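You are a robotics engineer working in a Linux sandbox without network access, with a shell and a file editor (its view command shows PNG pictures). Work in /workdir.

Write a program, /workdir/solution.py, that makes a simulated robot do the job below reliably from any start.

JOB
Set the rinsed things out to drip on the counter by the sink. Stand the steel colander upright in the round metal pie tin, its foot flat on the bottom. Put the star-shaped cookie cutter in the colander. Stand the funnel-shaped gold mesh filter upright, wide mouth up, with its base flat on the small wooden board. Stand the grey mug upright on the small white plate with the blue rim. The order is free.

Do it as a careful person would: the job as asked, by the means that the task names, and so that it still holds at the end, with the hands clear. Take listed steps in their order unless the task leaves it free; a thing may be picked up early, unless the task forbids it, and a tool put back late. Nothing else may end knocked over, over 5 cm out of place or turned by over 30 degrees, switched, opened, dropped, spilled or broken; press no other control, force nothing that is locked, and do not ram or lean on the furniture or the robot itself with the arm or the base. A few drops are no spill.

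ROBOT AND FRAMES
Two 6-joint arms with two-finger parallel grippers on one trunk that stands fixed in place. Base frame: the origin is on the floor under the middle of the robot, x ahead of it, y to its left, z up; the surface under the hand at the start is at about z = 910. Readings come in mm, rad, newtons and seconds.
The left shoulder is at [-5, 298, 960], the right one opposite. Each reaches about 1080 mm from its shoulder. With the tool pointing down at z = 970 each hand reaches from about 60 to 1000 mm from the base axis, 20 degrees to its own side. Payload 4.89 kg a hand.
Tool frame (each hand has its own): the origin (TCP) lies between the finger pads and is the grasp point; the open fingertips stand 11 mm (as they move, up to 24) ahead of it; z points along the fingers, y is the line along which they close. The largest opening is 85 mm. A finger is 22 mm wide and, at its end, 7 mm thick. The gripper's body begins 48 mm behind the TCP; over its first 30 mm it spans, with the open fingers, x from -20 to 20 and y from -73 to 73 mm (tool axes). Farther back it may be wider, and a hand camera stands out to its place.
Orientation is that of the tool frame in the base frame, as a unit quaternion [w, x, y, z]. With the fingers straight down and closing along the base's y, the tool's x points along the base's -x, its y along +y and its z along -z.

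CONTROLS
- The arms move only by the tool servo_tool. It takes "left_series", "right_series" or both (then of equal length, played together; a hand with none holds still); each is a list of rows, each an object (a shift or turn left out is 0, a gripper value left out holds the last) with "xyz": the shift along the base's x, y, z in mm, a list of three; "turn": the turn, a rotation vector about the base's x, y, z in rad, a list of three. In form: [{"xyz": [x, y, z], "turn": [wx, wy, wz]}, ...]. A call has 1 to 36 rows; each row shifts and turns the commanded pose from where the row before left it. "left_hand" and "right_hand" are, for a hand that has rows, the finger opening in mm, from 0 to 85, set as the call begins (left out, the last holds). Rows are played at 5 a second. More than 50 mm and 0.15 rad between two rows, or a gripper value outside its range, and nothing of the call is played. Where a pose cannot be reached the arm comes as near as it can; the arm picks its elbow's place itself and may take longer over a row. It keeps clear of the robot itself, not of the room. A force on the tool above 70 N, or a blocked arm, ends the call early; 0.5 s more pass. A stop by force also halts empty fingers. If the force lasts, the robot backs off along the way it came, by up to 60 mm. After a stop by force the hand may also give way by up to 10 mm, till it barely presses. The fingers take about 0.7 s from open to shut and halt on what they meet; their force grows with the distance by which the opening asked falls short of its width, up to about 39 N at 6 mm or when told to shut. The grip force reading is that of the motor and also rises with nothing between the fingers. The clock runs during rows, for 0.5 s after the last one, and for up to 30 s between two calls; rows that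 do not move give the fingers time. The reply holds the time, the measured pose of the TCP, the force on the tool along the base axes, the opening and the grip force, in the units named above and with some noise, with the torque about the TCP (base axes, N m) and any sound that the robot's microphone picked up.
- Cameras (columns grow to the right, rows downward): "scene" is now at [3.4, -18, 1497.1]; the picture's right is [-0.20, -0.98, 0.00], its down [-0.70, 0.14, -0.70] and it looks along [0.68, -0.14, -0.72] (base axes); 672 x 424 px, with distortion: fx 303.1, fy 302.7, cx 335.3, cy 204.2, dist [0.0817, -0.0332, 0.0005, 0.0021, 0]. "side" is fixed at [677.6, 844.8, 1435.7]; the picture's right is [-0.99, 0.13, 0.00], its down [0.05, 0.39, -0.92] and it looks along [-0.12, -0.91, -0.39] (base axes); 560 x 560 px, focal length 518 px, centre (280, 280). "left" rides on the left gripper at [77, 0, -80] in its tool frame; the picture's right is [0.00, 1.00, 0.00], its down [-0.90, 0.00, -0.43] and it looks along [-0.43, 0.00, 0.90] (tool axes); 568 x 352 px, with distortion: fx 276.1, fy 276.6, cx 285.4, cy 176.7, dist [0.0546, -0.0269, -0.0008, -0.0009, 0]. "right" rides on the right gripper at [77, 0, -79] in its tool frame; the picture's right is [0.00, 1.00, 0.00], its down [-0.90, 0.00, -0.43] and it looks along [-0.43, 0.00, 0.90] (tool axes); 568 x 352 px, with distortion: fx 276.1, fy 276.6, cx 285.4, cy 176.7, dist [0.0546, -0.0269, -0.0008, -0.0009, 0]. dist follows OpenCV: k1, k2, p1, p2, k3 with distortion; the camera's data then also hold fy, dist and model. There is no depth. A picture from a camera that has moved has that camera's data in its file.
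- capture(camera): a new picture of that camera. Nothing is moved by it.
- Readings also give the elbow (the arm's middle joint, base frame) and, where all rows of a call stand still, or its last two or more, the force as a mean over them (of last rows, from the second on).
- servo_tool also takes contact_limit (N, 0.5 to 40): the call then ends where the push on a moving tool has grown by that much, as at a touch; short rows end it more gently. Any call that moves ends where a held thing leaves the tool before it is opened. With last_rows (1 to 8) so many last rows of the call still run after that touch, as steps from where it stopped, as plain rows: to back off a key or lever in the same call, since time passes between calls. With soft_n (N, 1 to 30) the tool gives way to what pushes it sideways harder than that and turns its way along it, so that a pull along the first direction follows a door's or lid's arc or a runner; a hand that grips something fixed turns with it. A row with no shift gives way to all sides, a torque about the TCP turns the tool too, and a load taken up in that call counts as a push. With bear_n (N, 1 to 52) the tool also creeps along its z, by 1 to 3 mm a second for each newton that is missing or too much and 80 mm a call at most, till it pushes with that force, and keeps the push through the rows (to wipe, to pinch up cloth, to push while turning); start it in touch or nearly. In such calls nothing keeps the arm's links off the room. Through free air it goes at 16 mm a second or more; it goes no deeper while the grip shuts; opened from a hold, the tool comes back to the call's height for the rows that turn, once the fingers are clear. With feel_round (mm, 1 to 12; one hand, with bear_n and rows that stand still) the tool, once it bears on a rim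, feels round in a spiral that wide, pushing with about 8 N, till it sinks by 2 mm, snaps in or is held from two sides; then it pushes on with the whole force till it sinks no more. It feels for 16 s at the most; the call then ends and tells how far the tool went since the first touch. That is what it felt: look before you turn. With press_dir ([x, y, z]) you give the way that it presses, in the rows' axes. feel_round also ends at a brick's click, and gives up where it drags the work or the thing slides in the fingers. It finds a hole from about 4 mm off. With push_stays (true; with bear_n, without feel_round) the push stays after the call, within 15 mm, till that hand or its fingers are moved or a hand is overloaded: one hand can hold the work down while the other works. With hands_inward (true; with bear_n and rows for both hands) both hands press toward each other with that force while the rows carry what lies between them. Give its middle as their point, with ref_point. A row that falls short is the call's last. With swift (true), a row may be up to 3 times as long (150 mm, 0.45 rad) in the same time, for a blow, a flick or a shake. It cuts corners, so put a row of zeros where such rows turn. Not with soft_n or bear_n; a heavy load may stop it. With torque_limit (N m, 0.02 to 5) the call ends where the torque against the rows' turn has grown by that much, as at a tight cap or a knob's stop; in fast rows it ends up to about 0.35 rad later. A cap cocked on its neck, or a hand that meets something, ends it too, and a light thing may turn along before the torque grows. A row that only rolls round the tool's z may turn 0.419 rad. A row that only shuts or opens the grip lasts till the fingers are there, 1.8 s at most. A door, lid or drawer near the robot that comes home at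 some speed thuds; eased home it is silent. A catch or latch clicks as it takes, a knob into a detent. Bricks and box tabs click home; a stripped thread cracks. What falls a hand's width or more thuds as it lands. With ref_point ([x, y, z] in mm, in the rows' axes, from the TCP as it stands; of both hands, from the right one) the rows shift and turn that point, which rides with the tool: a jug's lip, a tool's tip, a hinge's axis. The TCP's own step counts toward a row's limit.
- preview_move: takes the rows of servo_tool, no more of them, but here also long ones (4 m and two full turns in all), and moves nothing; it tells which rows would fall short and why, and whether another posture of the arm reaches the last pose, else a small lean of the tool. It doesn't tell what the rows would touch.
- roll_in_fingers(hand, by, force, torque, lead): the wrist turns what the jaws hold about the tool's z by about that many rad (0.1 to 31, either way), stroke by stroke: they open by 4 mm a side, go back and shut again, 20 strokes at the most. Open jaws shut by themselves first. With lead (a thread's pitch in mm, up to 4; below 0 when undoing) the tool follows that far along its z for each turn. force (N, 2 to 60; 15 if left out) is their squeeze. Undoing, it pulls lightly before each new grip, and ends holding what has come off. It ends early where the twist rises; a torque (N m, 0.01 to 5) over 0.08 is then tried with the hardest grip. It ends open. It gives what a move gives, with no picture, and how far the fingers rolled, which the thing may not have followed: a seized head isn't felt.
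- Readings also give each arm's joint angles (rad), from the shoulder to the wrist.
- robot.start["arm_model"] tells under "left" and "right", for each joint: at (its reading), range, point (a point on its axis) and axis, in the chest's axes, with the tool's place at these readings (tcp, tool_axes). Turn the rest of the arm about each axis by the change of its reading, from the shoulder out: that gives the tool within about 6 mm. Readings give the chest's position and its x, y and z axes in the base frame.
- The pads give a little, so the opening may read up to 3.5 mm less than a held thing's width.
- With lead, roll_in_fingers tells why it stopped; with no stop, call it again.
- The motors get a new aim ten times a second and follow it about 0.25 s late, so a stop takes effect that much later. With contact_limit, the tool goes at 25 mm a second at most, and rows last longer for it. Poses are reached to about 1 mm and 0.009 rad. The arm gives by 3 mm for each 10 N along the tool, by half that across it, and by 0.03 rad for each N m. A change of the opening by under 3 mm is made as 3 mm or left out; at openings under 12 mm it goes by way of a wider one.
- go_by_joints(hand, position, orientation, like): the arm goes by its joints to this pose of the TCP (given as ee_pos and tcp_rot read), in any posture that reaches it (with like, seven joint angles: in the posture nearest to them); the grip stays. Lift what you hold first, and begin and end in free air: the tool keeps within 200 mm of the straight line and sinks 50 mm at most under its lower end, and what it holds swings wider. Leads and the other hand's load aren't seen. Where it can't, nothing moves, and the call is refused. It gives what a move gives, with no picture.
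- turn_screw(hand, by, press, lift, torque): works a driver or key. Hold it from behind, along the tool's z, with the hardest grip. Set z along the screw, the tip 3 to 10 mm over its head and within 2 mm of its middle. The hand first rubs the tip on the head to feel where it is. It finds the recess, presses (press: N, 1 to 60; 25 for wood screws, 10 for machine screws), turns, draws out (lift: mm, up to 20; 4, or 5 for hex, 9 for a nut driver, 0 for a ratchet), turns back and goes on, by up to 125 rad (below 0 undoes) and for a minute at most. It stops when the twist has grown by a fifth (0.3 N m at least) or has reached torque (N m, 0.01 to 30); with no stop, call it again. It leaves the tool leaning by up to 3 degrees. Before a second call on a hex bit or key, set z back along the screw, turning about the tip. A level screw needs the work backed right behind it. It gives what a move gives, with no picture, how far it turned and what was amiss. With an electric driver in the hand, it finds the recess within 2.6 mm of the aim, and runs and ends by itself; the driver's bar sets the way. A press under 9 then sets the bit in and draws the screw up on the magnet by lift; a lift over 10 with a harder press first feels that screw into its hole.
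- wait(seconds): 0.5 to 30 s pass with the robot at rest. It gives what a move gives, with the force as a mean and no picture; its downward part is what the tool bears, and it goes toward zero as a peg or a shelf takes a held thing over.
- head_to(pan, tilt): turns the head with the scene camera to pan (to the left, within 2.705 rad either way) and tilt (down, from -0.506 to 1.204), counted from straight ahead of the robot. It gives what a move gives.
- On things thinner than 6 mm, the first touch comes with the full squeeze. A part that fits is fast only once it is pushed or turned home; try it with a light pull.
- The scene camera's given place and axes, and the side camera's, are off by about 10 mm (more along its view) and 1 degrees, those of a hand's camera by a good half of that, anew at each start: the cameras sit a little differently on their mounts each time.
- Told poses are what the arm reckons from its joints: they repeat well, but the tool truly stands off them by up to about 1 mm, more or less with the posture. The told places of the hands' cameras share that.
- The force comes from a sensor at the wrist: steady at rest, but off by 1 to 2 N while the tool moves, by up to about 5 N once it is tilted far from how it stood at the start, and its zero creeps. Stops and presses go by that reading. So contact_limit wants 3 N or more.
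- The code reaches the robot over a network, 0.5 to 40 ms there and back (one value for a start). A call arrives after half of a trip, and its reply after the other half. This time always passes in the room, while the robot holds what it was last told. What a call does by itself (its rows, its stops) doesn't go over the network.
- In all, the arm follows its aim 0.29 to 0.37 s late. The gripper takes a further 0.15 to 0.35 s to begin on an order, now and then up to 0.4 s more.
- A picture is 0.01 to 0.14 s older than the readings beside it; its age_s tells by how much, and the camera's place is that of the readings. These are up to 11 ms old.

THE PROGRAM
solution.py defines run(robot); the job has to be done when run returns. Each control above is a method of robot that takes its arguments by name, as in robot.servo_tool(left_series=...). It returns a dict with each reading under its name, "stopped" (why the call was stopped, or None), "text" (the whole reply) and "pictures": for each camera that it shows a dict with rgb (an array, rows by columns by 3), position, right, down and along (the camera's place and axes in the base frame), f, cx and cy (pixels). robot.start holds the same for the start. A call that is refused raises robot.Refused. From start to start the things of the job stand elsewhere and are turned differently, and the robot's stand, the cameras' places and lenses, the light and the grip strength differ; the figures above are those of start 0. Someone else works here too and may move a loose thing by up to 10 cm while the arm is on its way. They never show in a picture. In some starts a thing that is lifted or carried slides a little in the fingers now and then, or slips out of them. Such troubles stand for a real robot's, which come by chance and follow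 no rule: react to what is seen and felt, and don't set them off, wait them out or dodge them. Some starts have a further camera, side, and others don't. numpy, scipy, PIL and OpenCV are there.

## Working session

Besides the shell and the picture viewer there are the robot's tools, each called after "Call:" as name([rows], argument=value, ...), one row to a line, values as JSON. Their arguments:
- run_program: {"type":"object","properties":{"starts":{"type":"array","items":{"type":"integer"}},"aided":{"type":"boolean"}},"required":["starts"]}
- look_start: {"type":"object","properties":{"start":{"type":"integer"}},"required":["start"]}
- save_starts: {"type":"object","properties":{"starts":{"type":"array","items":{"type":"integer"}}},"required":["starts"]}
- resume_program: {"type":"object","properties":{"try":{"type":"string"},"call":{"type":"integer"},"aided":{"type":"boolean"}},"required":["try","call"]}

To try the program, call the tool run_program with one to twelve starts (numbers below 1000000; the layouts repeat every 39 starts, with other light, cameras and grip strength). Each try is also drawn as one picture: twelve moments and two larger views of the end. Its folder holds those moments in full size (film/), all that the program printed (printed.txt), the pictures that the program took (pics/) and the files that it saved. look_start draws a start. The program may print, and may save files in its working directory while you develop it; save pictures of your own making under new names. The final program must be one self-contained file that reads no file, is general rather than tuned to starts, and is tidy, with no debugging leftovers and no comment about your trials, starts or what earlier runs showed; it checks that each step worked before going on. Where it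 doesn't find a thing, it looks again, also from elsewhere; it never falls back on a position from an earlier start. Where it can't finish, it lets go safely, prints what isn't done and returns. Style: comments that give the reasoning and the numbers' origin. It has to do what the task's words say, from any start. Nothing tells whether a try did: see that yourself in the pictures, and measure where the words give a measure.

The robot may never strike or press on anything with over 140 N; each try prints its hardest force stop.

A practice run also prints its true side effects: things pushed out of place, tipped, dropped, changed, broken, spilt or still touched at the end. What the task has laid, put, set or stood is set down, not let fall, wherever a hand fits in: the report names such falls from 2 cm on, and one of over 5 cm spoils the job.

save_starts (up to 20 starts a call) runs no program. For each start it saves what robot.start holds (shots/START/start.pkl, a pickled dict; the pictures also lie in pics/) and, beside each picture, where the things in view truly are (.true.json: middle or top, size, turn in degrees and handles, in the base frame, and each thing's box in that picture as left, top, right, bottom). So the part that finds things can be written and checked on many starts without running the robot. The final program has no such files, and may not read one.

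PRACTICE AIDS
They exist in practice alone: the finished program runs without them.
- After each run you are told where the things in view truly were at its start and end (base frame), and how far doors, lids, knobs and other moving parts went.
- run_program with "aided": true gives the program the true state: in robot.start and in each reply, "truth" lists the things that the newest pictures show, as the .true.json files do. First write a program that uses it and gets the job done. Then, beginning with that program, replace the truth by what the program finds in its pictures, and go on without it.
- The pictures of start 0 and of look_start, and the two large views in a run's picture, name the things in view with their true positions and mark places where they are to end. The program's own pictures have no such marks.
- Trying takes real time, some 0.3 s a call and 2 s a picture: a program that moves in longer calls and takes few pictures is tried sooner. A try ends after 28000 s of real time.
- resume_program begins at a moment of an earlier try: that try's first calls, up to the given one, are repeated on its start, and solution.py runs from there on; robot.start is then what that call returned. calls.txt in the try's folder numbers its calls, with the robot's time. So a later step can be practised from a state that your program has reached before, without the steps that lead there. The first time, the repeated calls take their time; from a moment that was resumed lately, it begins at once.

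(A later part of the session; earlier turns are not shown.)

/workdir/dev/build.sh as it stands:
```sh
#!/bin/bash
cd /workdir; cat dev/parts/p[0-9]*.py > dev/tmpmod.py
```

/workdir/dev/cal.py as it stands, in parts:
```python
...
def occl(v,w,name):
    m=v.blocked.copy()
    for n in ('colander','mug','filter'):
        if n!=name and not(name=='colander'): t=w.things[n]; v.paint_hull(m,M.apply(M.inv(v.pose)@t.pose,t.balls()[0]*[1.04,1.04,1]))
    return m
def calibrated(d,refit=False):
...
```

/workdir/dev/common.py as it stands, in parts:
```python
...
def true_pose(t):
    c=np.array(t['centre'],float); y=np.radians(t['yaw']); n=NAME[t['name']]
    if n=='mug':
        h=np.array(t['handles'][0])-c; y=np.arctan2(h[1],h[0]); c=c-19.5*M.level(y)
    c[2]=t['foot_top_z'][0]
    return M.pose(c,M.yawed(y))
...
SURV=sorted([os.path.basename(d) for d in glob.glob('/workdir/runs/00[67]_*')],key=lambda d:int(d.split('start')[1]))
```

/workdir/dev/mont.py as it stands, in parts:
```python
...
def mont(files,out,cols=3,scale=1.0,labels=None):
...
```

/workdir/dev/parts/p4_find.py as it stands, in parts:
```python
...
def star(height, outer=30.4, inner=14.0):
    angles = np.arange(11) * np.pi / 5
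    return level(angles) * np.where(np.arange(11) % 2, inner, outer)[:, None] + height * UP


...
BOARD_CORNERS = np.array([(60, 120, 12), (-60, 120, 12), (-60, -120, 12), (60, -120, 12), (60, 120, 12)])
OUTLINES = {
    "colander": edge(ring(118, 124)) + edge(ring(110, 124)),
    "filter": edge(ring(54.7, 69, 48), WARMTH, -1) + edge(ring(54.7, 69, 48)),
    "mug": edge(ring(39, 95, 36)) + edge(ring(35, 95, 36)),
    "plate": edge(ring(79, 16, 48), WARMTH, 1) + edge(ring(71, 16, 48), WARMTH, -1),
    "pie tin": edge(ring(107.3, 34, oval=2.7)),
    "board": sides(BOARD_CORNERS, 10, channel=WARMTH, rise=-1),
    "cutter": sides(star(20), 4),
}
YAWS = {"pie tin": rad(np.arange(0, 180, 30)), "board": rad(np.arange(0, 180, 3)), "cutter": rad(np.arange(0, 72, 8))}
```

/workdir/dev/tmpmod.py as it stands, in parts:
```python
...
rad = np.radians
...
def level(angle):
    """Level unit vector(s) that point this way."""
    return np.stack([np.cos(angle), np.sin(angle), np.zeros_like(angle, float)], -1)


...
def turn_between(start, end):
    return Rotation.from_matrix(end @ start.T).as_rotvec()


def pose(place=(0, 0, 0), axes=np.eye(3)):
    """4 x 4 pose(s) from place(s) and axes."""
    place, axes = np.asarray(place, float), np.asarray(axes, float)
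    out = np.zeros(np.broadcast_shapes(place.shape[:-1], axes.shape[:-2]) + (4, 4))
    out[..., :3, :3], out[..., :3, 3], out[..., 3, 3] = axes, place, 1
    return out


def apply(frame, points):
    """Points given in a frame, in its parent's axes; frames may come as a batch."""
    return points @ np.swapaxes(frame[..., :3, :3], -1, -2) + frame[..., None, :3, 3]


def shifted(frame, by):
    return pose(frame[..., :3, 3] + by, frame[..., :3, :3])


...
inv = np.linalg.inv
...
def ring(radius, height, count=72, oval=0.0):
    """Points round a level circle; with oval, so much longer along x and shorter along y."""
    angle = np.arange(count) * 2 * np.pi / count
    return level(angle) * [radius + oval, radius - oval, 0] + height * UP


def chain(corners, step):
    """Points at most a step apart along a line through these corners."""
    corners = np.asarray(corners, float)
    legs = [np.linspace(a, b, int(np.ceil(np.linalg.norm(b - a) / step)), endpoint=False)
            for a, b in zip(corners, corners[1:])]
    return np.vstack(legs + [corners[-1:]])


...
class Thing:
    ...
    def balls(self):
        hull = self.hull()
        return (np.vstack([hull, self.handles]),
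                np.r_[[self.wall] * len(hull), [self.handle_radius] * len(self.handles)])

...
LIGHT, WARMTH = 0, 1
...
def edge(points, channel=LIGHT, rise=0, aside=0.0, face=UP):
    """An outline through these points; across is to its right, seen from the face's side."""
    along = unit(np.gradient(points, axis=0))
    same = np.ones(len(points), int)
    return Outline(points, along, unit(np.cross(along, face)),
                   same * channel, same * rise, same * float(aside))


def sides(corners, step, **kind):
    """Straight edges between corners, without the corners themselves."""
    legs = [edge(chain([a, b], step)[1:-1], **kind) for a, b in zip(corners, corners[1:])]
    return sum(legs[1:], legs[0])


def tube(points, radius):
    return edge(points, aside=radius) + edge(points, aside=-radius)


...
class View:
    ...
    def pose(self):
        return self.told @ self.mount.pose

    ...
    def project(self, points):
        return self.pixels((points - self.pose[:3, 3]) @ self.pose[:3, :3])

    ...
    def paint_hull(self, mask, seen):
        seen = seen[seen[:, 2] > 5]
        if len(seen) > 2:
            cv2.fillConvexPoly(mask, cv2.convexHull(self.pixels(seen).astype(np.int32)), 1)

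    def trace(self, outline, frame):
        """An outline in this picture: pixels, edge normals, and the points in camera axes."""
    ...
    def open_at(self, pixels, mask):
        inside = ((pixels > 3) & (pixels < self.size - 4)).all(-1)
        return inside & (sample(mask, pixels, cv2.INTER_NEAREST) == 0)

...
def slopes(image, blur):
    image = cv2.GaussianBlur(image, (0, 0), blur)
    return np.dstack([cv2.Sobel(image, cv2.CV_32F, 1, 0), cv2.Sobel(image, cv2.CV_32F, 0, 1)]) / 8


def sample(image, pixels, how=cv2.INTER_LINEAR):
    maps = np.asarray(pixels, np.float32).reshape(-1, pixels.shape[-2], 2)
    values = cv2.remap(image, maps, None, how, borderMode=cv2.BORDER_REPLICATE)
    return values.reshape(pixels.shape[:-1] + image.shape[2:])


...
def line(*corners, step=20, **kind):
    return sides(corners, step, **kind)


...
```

View /workdir/dev/m1.png

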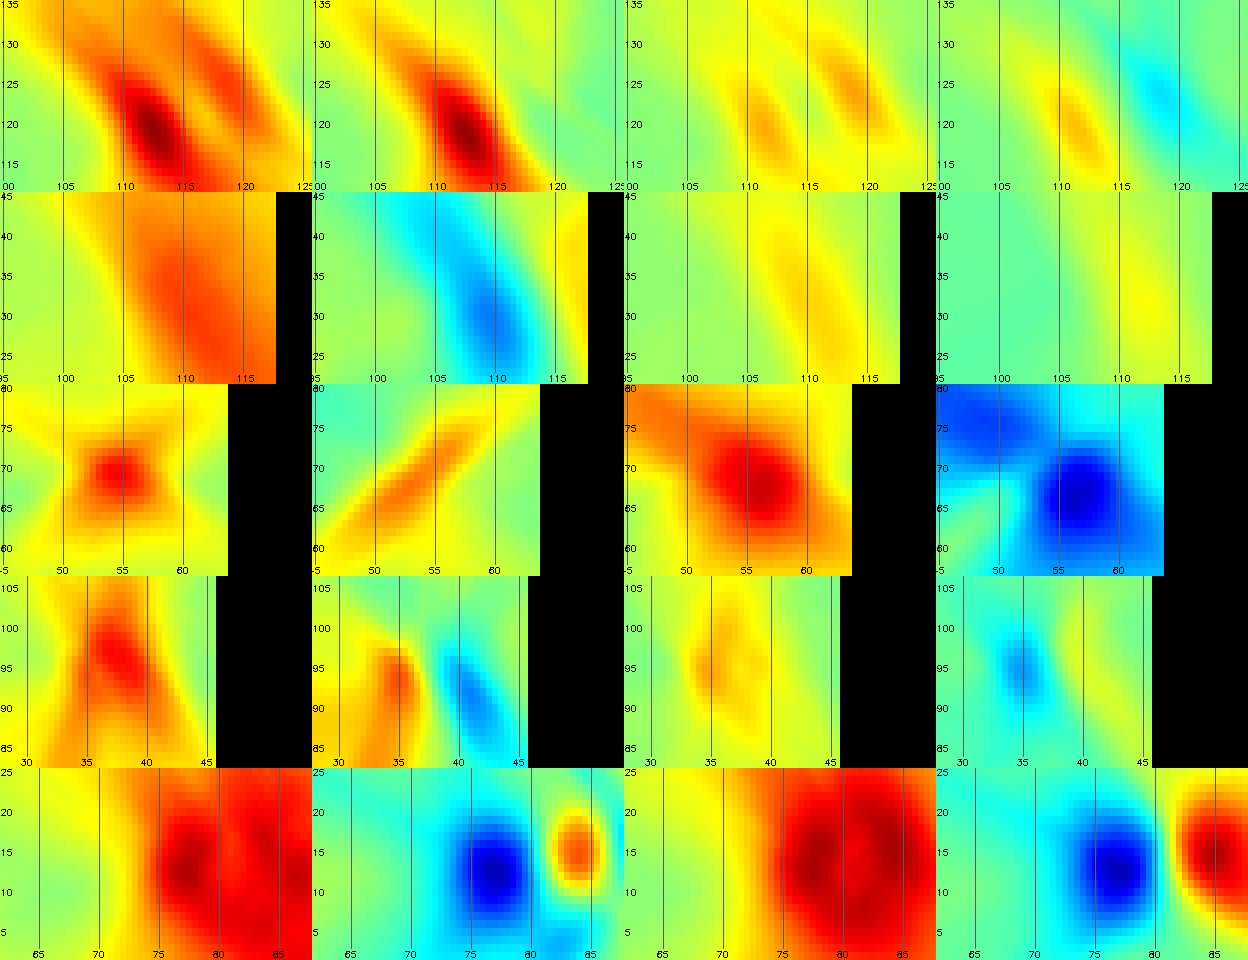

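```bash
cd /workdir; cat > dev/t_prof.py <<'EOF'
from cal import *
D=[calibrated(d,len(sys.argv)>1) for d in SURV]
print(np.array([[np.r_[v.mount.pose[:3,3],1000*M.turn_between(np.eye(3),v.mount.pose[:3,:3])] for v in V[:2]] for w,V in D]).reshape(-1,6).mean(0),np.array([[np.r_[v.mount.pose[:3,3],1000*M.turn_between(np.eye(3),v.mount.pose[:3,:3])] for v in V[:2]] for w,V in D]).reshape(-1,6).std(0))
# averaged top views in each thing's own frame
R={'colander':(160,122),'pie tin':(125,33),'filter':(70,68),'mug':(90,94),'plate':(100,14),'board':(135,12),'cutter':(45,20)}
ims=[]
for n,(r,z) in R.items():
    g=np.linspace(-r,r,400); x,y=np.meshgrid(g,-g); S=np.zeros((400,400,3)); N=np.zeros((400,400,1))
    for w,V in D:
        for v in V[2:]:
            px=v.project(M.apply(w.things[n].pose,np.dstack([x,y,0*x+z]).reshape(-1,3))).reshape(400,400,2); ok=v.open_at(px,occl(v,w,n))[...,None]
            if not ok[200,200]: continue
            im=np.log(v.rgb.astype(np.float32)+5); im-=np.median(im,(0,1)); S+=M.sample(im,px)*ok; N+=ok
    A=S/np.maximum(N,1); im=np.clip(128+(A-np.median(A))*90,0,255).astype(np.uint8)[...,::-1].copy()
    for t in range(-(r//10)*10,r,10):
        u=int(round((t+r)/(2*r)*399)); cv2.line(im,(u,197),(u,203),(0,255,0) if t%50 else (0,0,255)); cv2.line(im,(197,u),(203,u),(0,255,0) if t%50 else (0,0,255))
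    ims.append(im)
mont(ims,'dev/m1.png',4,1)
EOF
time python dev/t_prof.py
```

```text
[-0.2  0.5 -0.6 -1.  -2.5 -4.2] [3.1 3.1 7.5 5.6 5.8 7.4]
real	0m10.128s
user	0m16.080s
sys	0m1.624s
```

View /workdir/dev/m1.png

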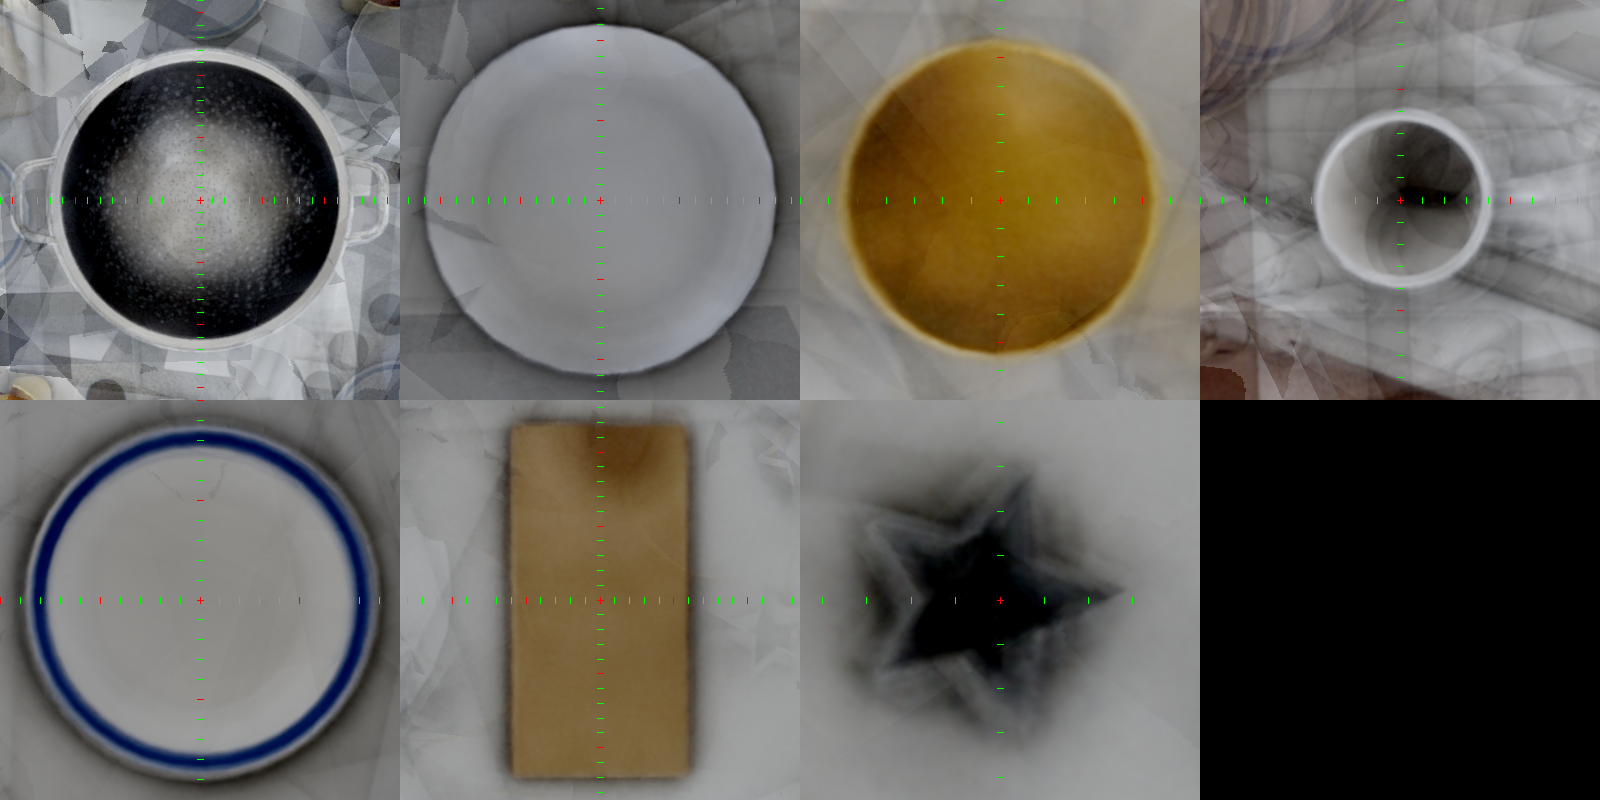

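```bash
cd /workdir; python - <<'EOF'
def sub(p,a,b):
    s=open(p).read(); assert s.count(a)>=1,(p,a); open(p,'w').write(s.replace(a,b))
p='dev/parts/p4_find.py'; s=open(p).read(); a=s.index('OUTLINES = {'); 
s=s[:a]+'''OUTLINES = {
    "colander": edge(ring(112.3, 120), rise=1) + edge(ring(119.3, 123)),
    "filter": edge(ring(55.7, 68, 48), WARMTH, -1) + edge(ring(54.7, 69, 48)),
    "mug": edge(ring(35, 95, 36), rise=1) + edge(ring(39.8, 95, 36)),
    "plate": edge(ring(84.3, 15, 48), WARMTH, 1) + edge(ring(77, 13, 48), WARMTH, -1),
    "pie tin": edge(ring(109.8, 32)),
    "board": sides(BOARD_CORNERS, 10, channel=WARMTH, rise=-1),
    "cutter": sides(star(20), 4),
}
YAWS = {"board": rad(np.arange(0, 180, 3)), "cutter": rad(np.arange(0, 72, 8))}


'''
open(p,'w').write(s)
sub('dev/common.py',"c=c-19.5*M.level(y)","c=c-18.7*M.level(y)\n    if n=='cutter': c=c-2.9*M.level(y)")
EOF
bash dev/build.sh; cat > dev/t_dbg.py <<'EOF'
from cal import *
ims=[];ims2=[]
for d in SURV:
    w,V=calibrated(d,True)
    for n,out,r in (('cutter',ims,50),('mug',ims2,95)):
        t=w.things[n]; c=t.place+t.height*.7*M.UP
        C=[(np.linalg.norm(v.pose[:3,3]-c),v) for v in V if v.open_at(v.project(c[None]),occl(v,w,n))[0]]
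        for dist_,v in sorted(C,key=lambda c:c[0])[:2 if n=='cutter' else 1]:
            u=v.project(c[None])[0]; k=r*276/M.apply(M.inv(v.pose),c[None])[0,2]; sc=100/k
            A=np.array([[sc,0,100-sc*u[0]],[0,sc,100-sc*u[1]]],np.float32); im=cv2.warpAffine(v.rgb[...,::-1],A,(200,200),flags=cv2.INTER_CUBIC).astype(float); im=np.clip(255*(im/np.percentile(im,99))**.8,0,255).astype(np.uint8)
            cv2.putText(im,f'{d[9:]} {dist_:.0f}',(2,12),0,.4,(0,255,0)); out.append(im)
mont(ims+ims2,'dev/m1.png',8,1)
EOF
python dev/t_dbg.py
```

```text
(no output)
```

View /workdir/dev/m1.png

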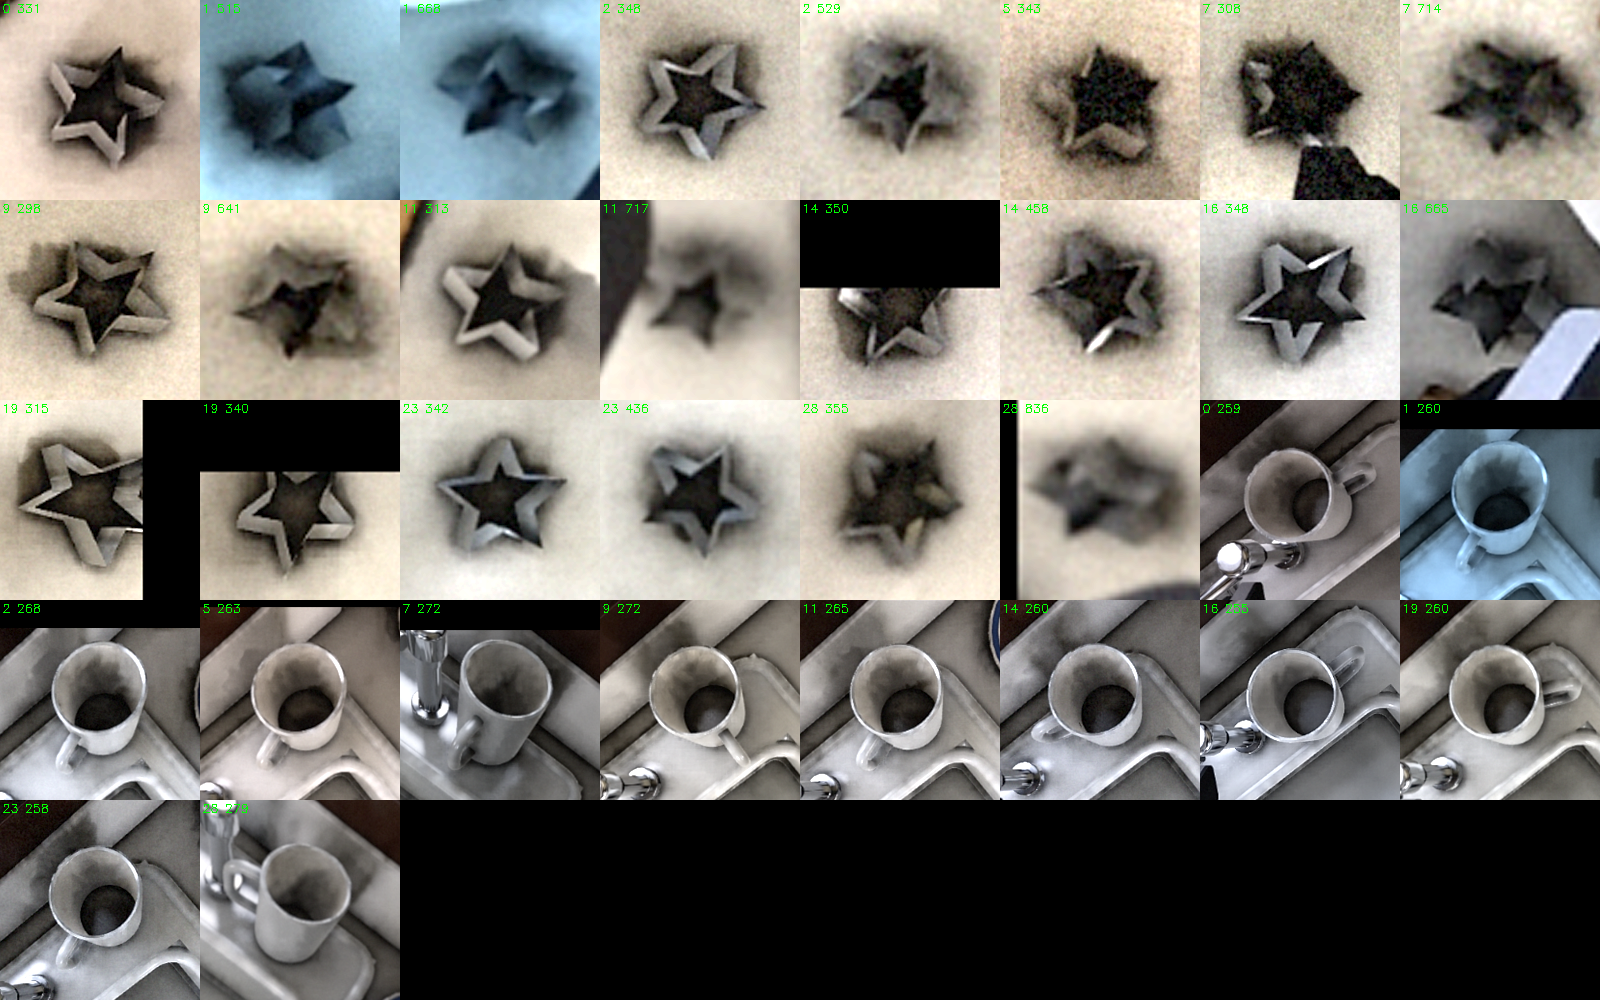

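```bash
cd /workdir; cat > dev/t_kl.py <<'EOF'
from cal import *
D=[calibrated(d) for d in SURV]
def allmask(v,w):
    m=v.blocked.copy()
    for t in w.things.values(): v.paint_hull(m,M.apply(M.inv(v.pose)@t.pose,t.balls()[0]*[1.12,1.12,1]))
    return m
MS=[[allmask(v,w) for v in V] for w,V in D]
def scan(name,make,us,zs):
    H=np.zeros((len(zs),len(us)));N=H.copy()
    for (w,V),ms in zip(D,MS):
        for v,m in zip(V,ms):
            for j,u in enumerate(us):
                o=make(u); T=M.shifted(w.kitchen,zs[:,None]*M.UP); px,nm,seen=v.trace(o,T); ok=v.open_at(px,m)
                if not ok.any(): continue
                sl=(M.sample(v.slopes[0],px)*nm).sum(-1)*276/np.maximum(seen[...,2],1)
                H[:,j]+=(np.clip(sl,-.15,.15)*ok).sum(-1); N[:,j]+=ok.sum(-1)
    H/=np.maximum(N,1)
    from scipy import ndimage
    A=np.abs(H); pk=(A==ndimage.maximum_filter(A,(15,7)))&(A>.012)
    print(name,'n%.0f'%(N.mean()/12),' '.join('(%g,z%g:%+.3f)'%(us[j],zs[i],H[i,j]) for j,i in zip(*np.nonzero(pk.T))))
L=M.line; z=np.arange(895,935,2.)
scan('front x (across=+x)',lambda u:L((u,20,0),(u,1500,0)),np.arange(-25,20,1.),z)
scan('side y (across=-y)',lambda u:L((-200,u,0),(-20,u,0)),np.arange(-25,25,1.),z)
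scan('sink front x',lambda u:L((u,830,0),(u,1150,0)),np.arange(35,115,1.),z)
scan('sink side y (-y)',lambda u:L((110,u,0),(450,u,0)),np.arange(750,830,1.),z)
scan('basin back x',lambda u:L((u,830,0),(u,1150,0)),np.arange(445,495,1.),z)
scan('basin far y (-y)',lambda u:L((110,u,0),(450,u,0)),np.arange(1140,1240,1.),z)
scan('wall x',lambda u:L((u,0,0),(u,690,0)),np.arange(570,640,1.),z)
scan('splash top x',lambda u:L((u,0,0),(u,690,0)),np.arange(590,650,1.),np.arange(990,1030,2.))
c=np.array([304,-14,0]); a=M.level(np.radians(-40)); b=M.level(np.radians(-130))
for ang in (-42,-44,-46):
  a=M.level(np.radians(ang)); b=M.level(np.radians(ang-90))
  scan(f'mw front {ang}',lambda u:L(c+u*a+280*b,c+u*a+20*b),np.arange(-30,40,1.),np.arange(900,950,2.))
for x in (266,270,274):
  for y in (982,986,990): scan(f'drain {x} {y}',lambda u:M.edge(M.ring(u,0,24)+[x,y,0],rise=1),np.arange(22,40,1.),np.arange(720,770,3.))
EOF
time python dev/t_kl.py
```

```text
front x (across=+x) n86 (-22,z931:+0.015) (-9,z903:+0.048) (1,z909:-0.075) (7,z909:+0.081) (8,z933:+0.035)
side y (across=-y) n4 (2,z915:-0.118) (20,z895:+0.053)
sink front x n16 (43,z911:-0.047) (50,z915:+0.103) (68,z921:-0.013) (93,z915:-0.054)
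sink side y (-y) n34 (756,z913:+0.069) (764,z923:-0.079) (776,z901:-0.045) (792,z895:-0.014) (792,z921:+0.012) (809,z917:+0.072)
basin back x n22 (458,z911:+0.087) (464,z929:-0.021) (473,z921:-0.033) (490,z925:-0.020)
basin far y (-y) n7 (1154,z911:-0.067) (1206,z923:+0.106) (1232,z901:+0.078) (1237,z929:+0.014) (1239,z895:+0.078)
wall x n71 (605,z915:+0.105)
splash top x n16 (607,z1012:-0.119) (622,z1010:-0.120) (639,z990:-0.103)
mw front -42 n13 (-2,z924:+0.094) (3,z918:+0.095) (26,z948:-0.077)
mw front -44 n13 (3,z922:+0.136) (29,z948:-0.082)
mw front -46 n14 (4,z926:+0.136) (35,z948:-0.083)
drain 266 982 n69 (34,z741:+0.072)
drain 266 986 n68 (32,z738:+0.068)
drain 266 990 n68 (30,z735:+0.063)
drain 270 982 n69 (38,z738:+0.103)
drain 270 986 n69 (37,z732:+0.089)
drain 270 990 n68 (34,z732:+0.072)
drain 274 982 n69 (39,z735:+0.139)
drain 274 986 n69 (39,z729:+0.126)
drain 274 990 n68 (39,z726:+0.098)
real	0m28.970s
user	0m28.629s
sys	0m0.259s
```

```bash
cd /workdir; cat > dev/t_k2.py <<'EOF'
from cal import *
from scipy.optimize import minimize
D=[calibrated(d) for d in SURV]
def sc(o,frame_of,maskn,views=slice(None)):
    a=b=0
    for w,V in D:
        for v in V[views]:
            px,nm,seen=v.trace(o,frame_of(w)); ok=v.open_at(px,v.mk[maskn])
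            sl=np.where(o.channel==1,*((M.sample(v.slopes[c],px)*nm).sum(-1) for c in (1,0))); sl=np.where(o.rise==0,np.abs(sl),sl*o.rise)
            a+=(np.tanh(sl/.15)*ok).sum(); b+=ok.sum()
    return a/b
for w,V in D:
    for v in V: v.mk={n:occl(v,w,n) for n in list(w.things)+['k']}
def opt(name,make,x0,frame_of,maskn,views=slice(None),step=2):
    r=minimize(lambda x:-sc(make(*x),frame_of,maskn,views),x0,method='Nelder-Mead',options=dict(initial_simplex=np.vstack([x0,np.array(x0)+step*np.eye(len(x0))]),xatol=.1,fatol=1e-4,maxfev=250))
    print(name,r.x,'%.3f'%-r.fun,flush=True)
opt('drain',lambda x,y,z,r:M.edge(M.ring(r,z,24)+[x,y,0],rise=1),[276,980,738,38],lambda w:w.kitchen,'k')
for n,c,ri,x0 in [('colander',0,1,[112.3,120]),('colander',0,0,[119.3,123]),('filter',1,-1,[55.7,68]),('filter',0,0,[54.7,69]),('mug',0,1,[35,95]),('mug',0,-1,[40,95]),('plate',1,1,[84.3,15]),('plate',1,-1,[77,13]),('pie tin',0,0,[110,32]),('pie tin',0,-1,[110,32])]:
    opt(f'{n} {c} {ri}',lambda r,z:M.edge(M.ring(r,z,48),c,ri),x0,lambda w:w.things[n].pose,n,step=1)
opt('board',lambda a,b,z:M.sides(M.BOARD_CORNERS/[60,120,12]*[a,b,z],10,channel=1,rise=-1),[60,120,8],lambda w:w.things['board'].pose,'board')
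opt('star top',lambda a,b,z,dx:M.sides(M.star(z,a,b)+[dx,0,0],3),[30,14,20,0],lambda w:w.things['cutter'].pose,'cutter',slice(2,None))
opt('star bot',lambda a,b,z,dx:M.sides(M.star(z,a,b)+[dx,0,0],3),[30,14,0,0],lambda w:w.things['cutter'].pose,'cutter',slice(2,None))
opt('star halo',lambda r,z:M.edge(M.ring(r,z,24),rise=1),[30,8],lambda w:w.things['cutter'].pose,'cutter')
opt('col handle',lambda a,b,c,z,r:M.tube(M.chain([(124,-a,z),(c-8,-b,z),(c,-b+9,z),(c,b-9,z),(c-8,b,z),(124,a,z)],5),r),[33,30,147,121,3.5],lambda w:w.things['colander'].pose,'colander',step=1.5)
opt('mug handle',lambda zt,xo,zb,r:M.tube(M.chain([(45,0,zt),(xo-10,0,zt),(xo,0,zt-11),(xo,0,zb+15),(xo-12,0,zb),(45,0,zb-3)],4),r),[79,72,21,5],lambda w:w.things['mug'].pose,'mug',slice(2,None))
EOF
time python dev/t_k2.py
```

```text
drain [275.4 982.1 735.3  39.4] 0.942
colander 0 1 [112.6 119.4] 0.901
colander 0 0 [119.3 125.3] 0.614
filter 1 -1 [56.1 66.5] 0.523
filter 0 0 [54.5 69. ] 0.736
mug 0 1 [35.2 94.8] 0.499
mug 0 -1 [40.4 93.5] 0.467
plate 1 1 [84.1 15.5] 0.625
plate 1 -1 [78.  13.8] 0.630
pie tin 0 0 [110.1  30.4] 0.694
pie tin 0 -1 [110.3  29.9] 0.653
board [ 61.3 121.1   7.7] 0.449
star top [28.9 13.9 21.2  0.3] 0.620
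star bot [28.8 14.   0.6  0. ] 0.499
star halo [32.1  5.3] 0.470
col handle [ 33.9  30.9 147.6 121.4   0. ] 0.517
mug handle [78.6 69.9 23.1  5.7] 0.446
real	0m13.372s
user	0m13.217s
sys	0m0.276s
```

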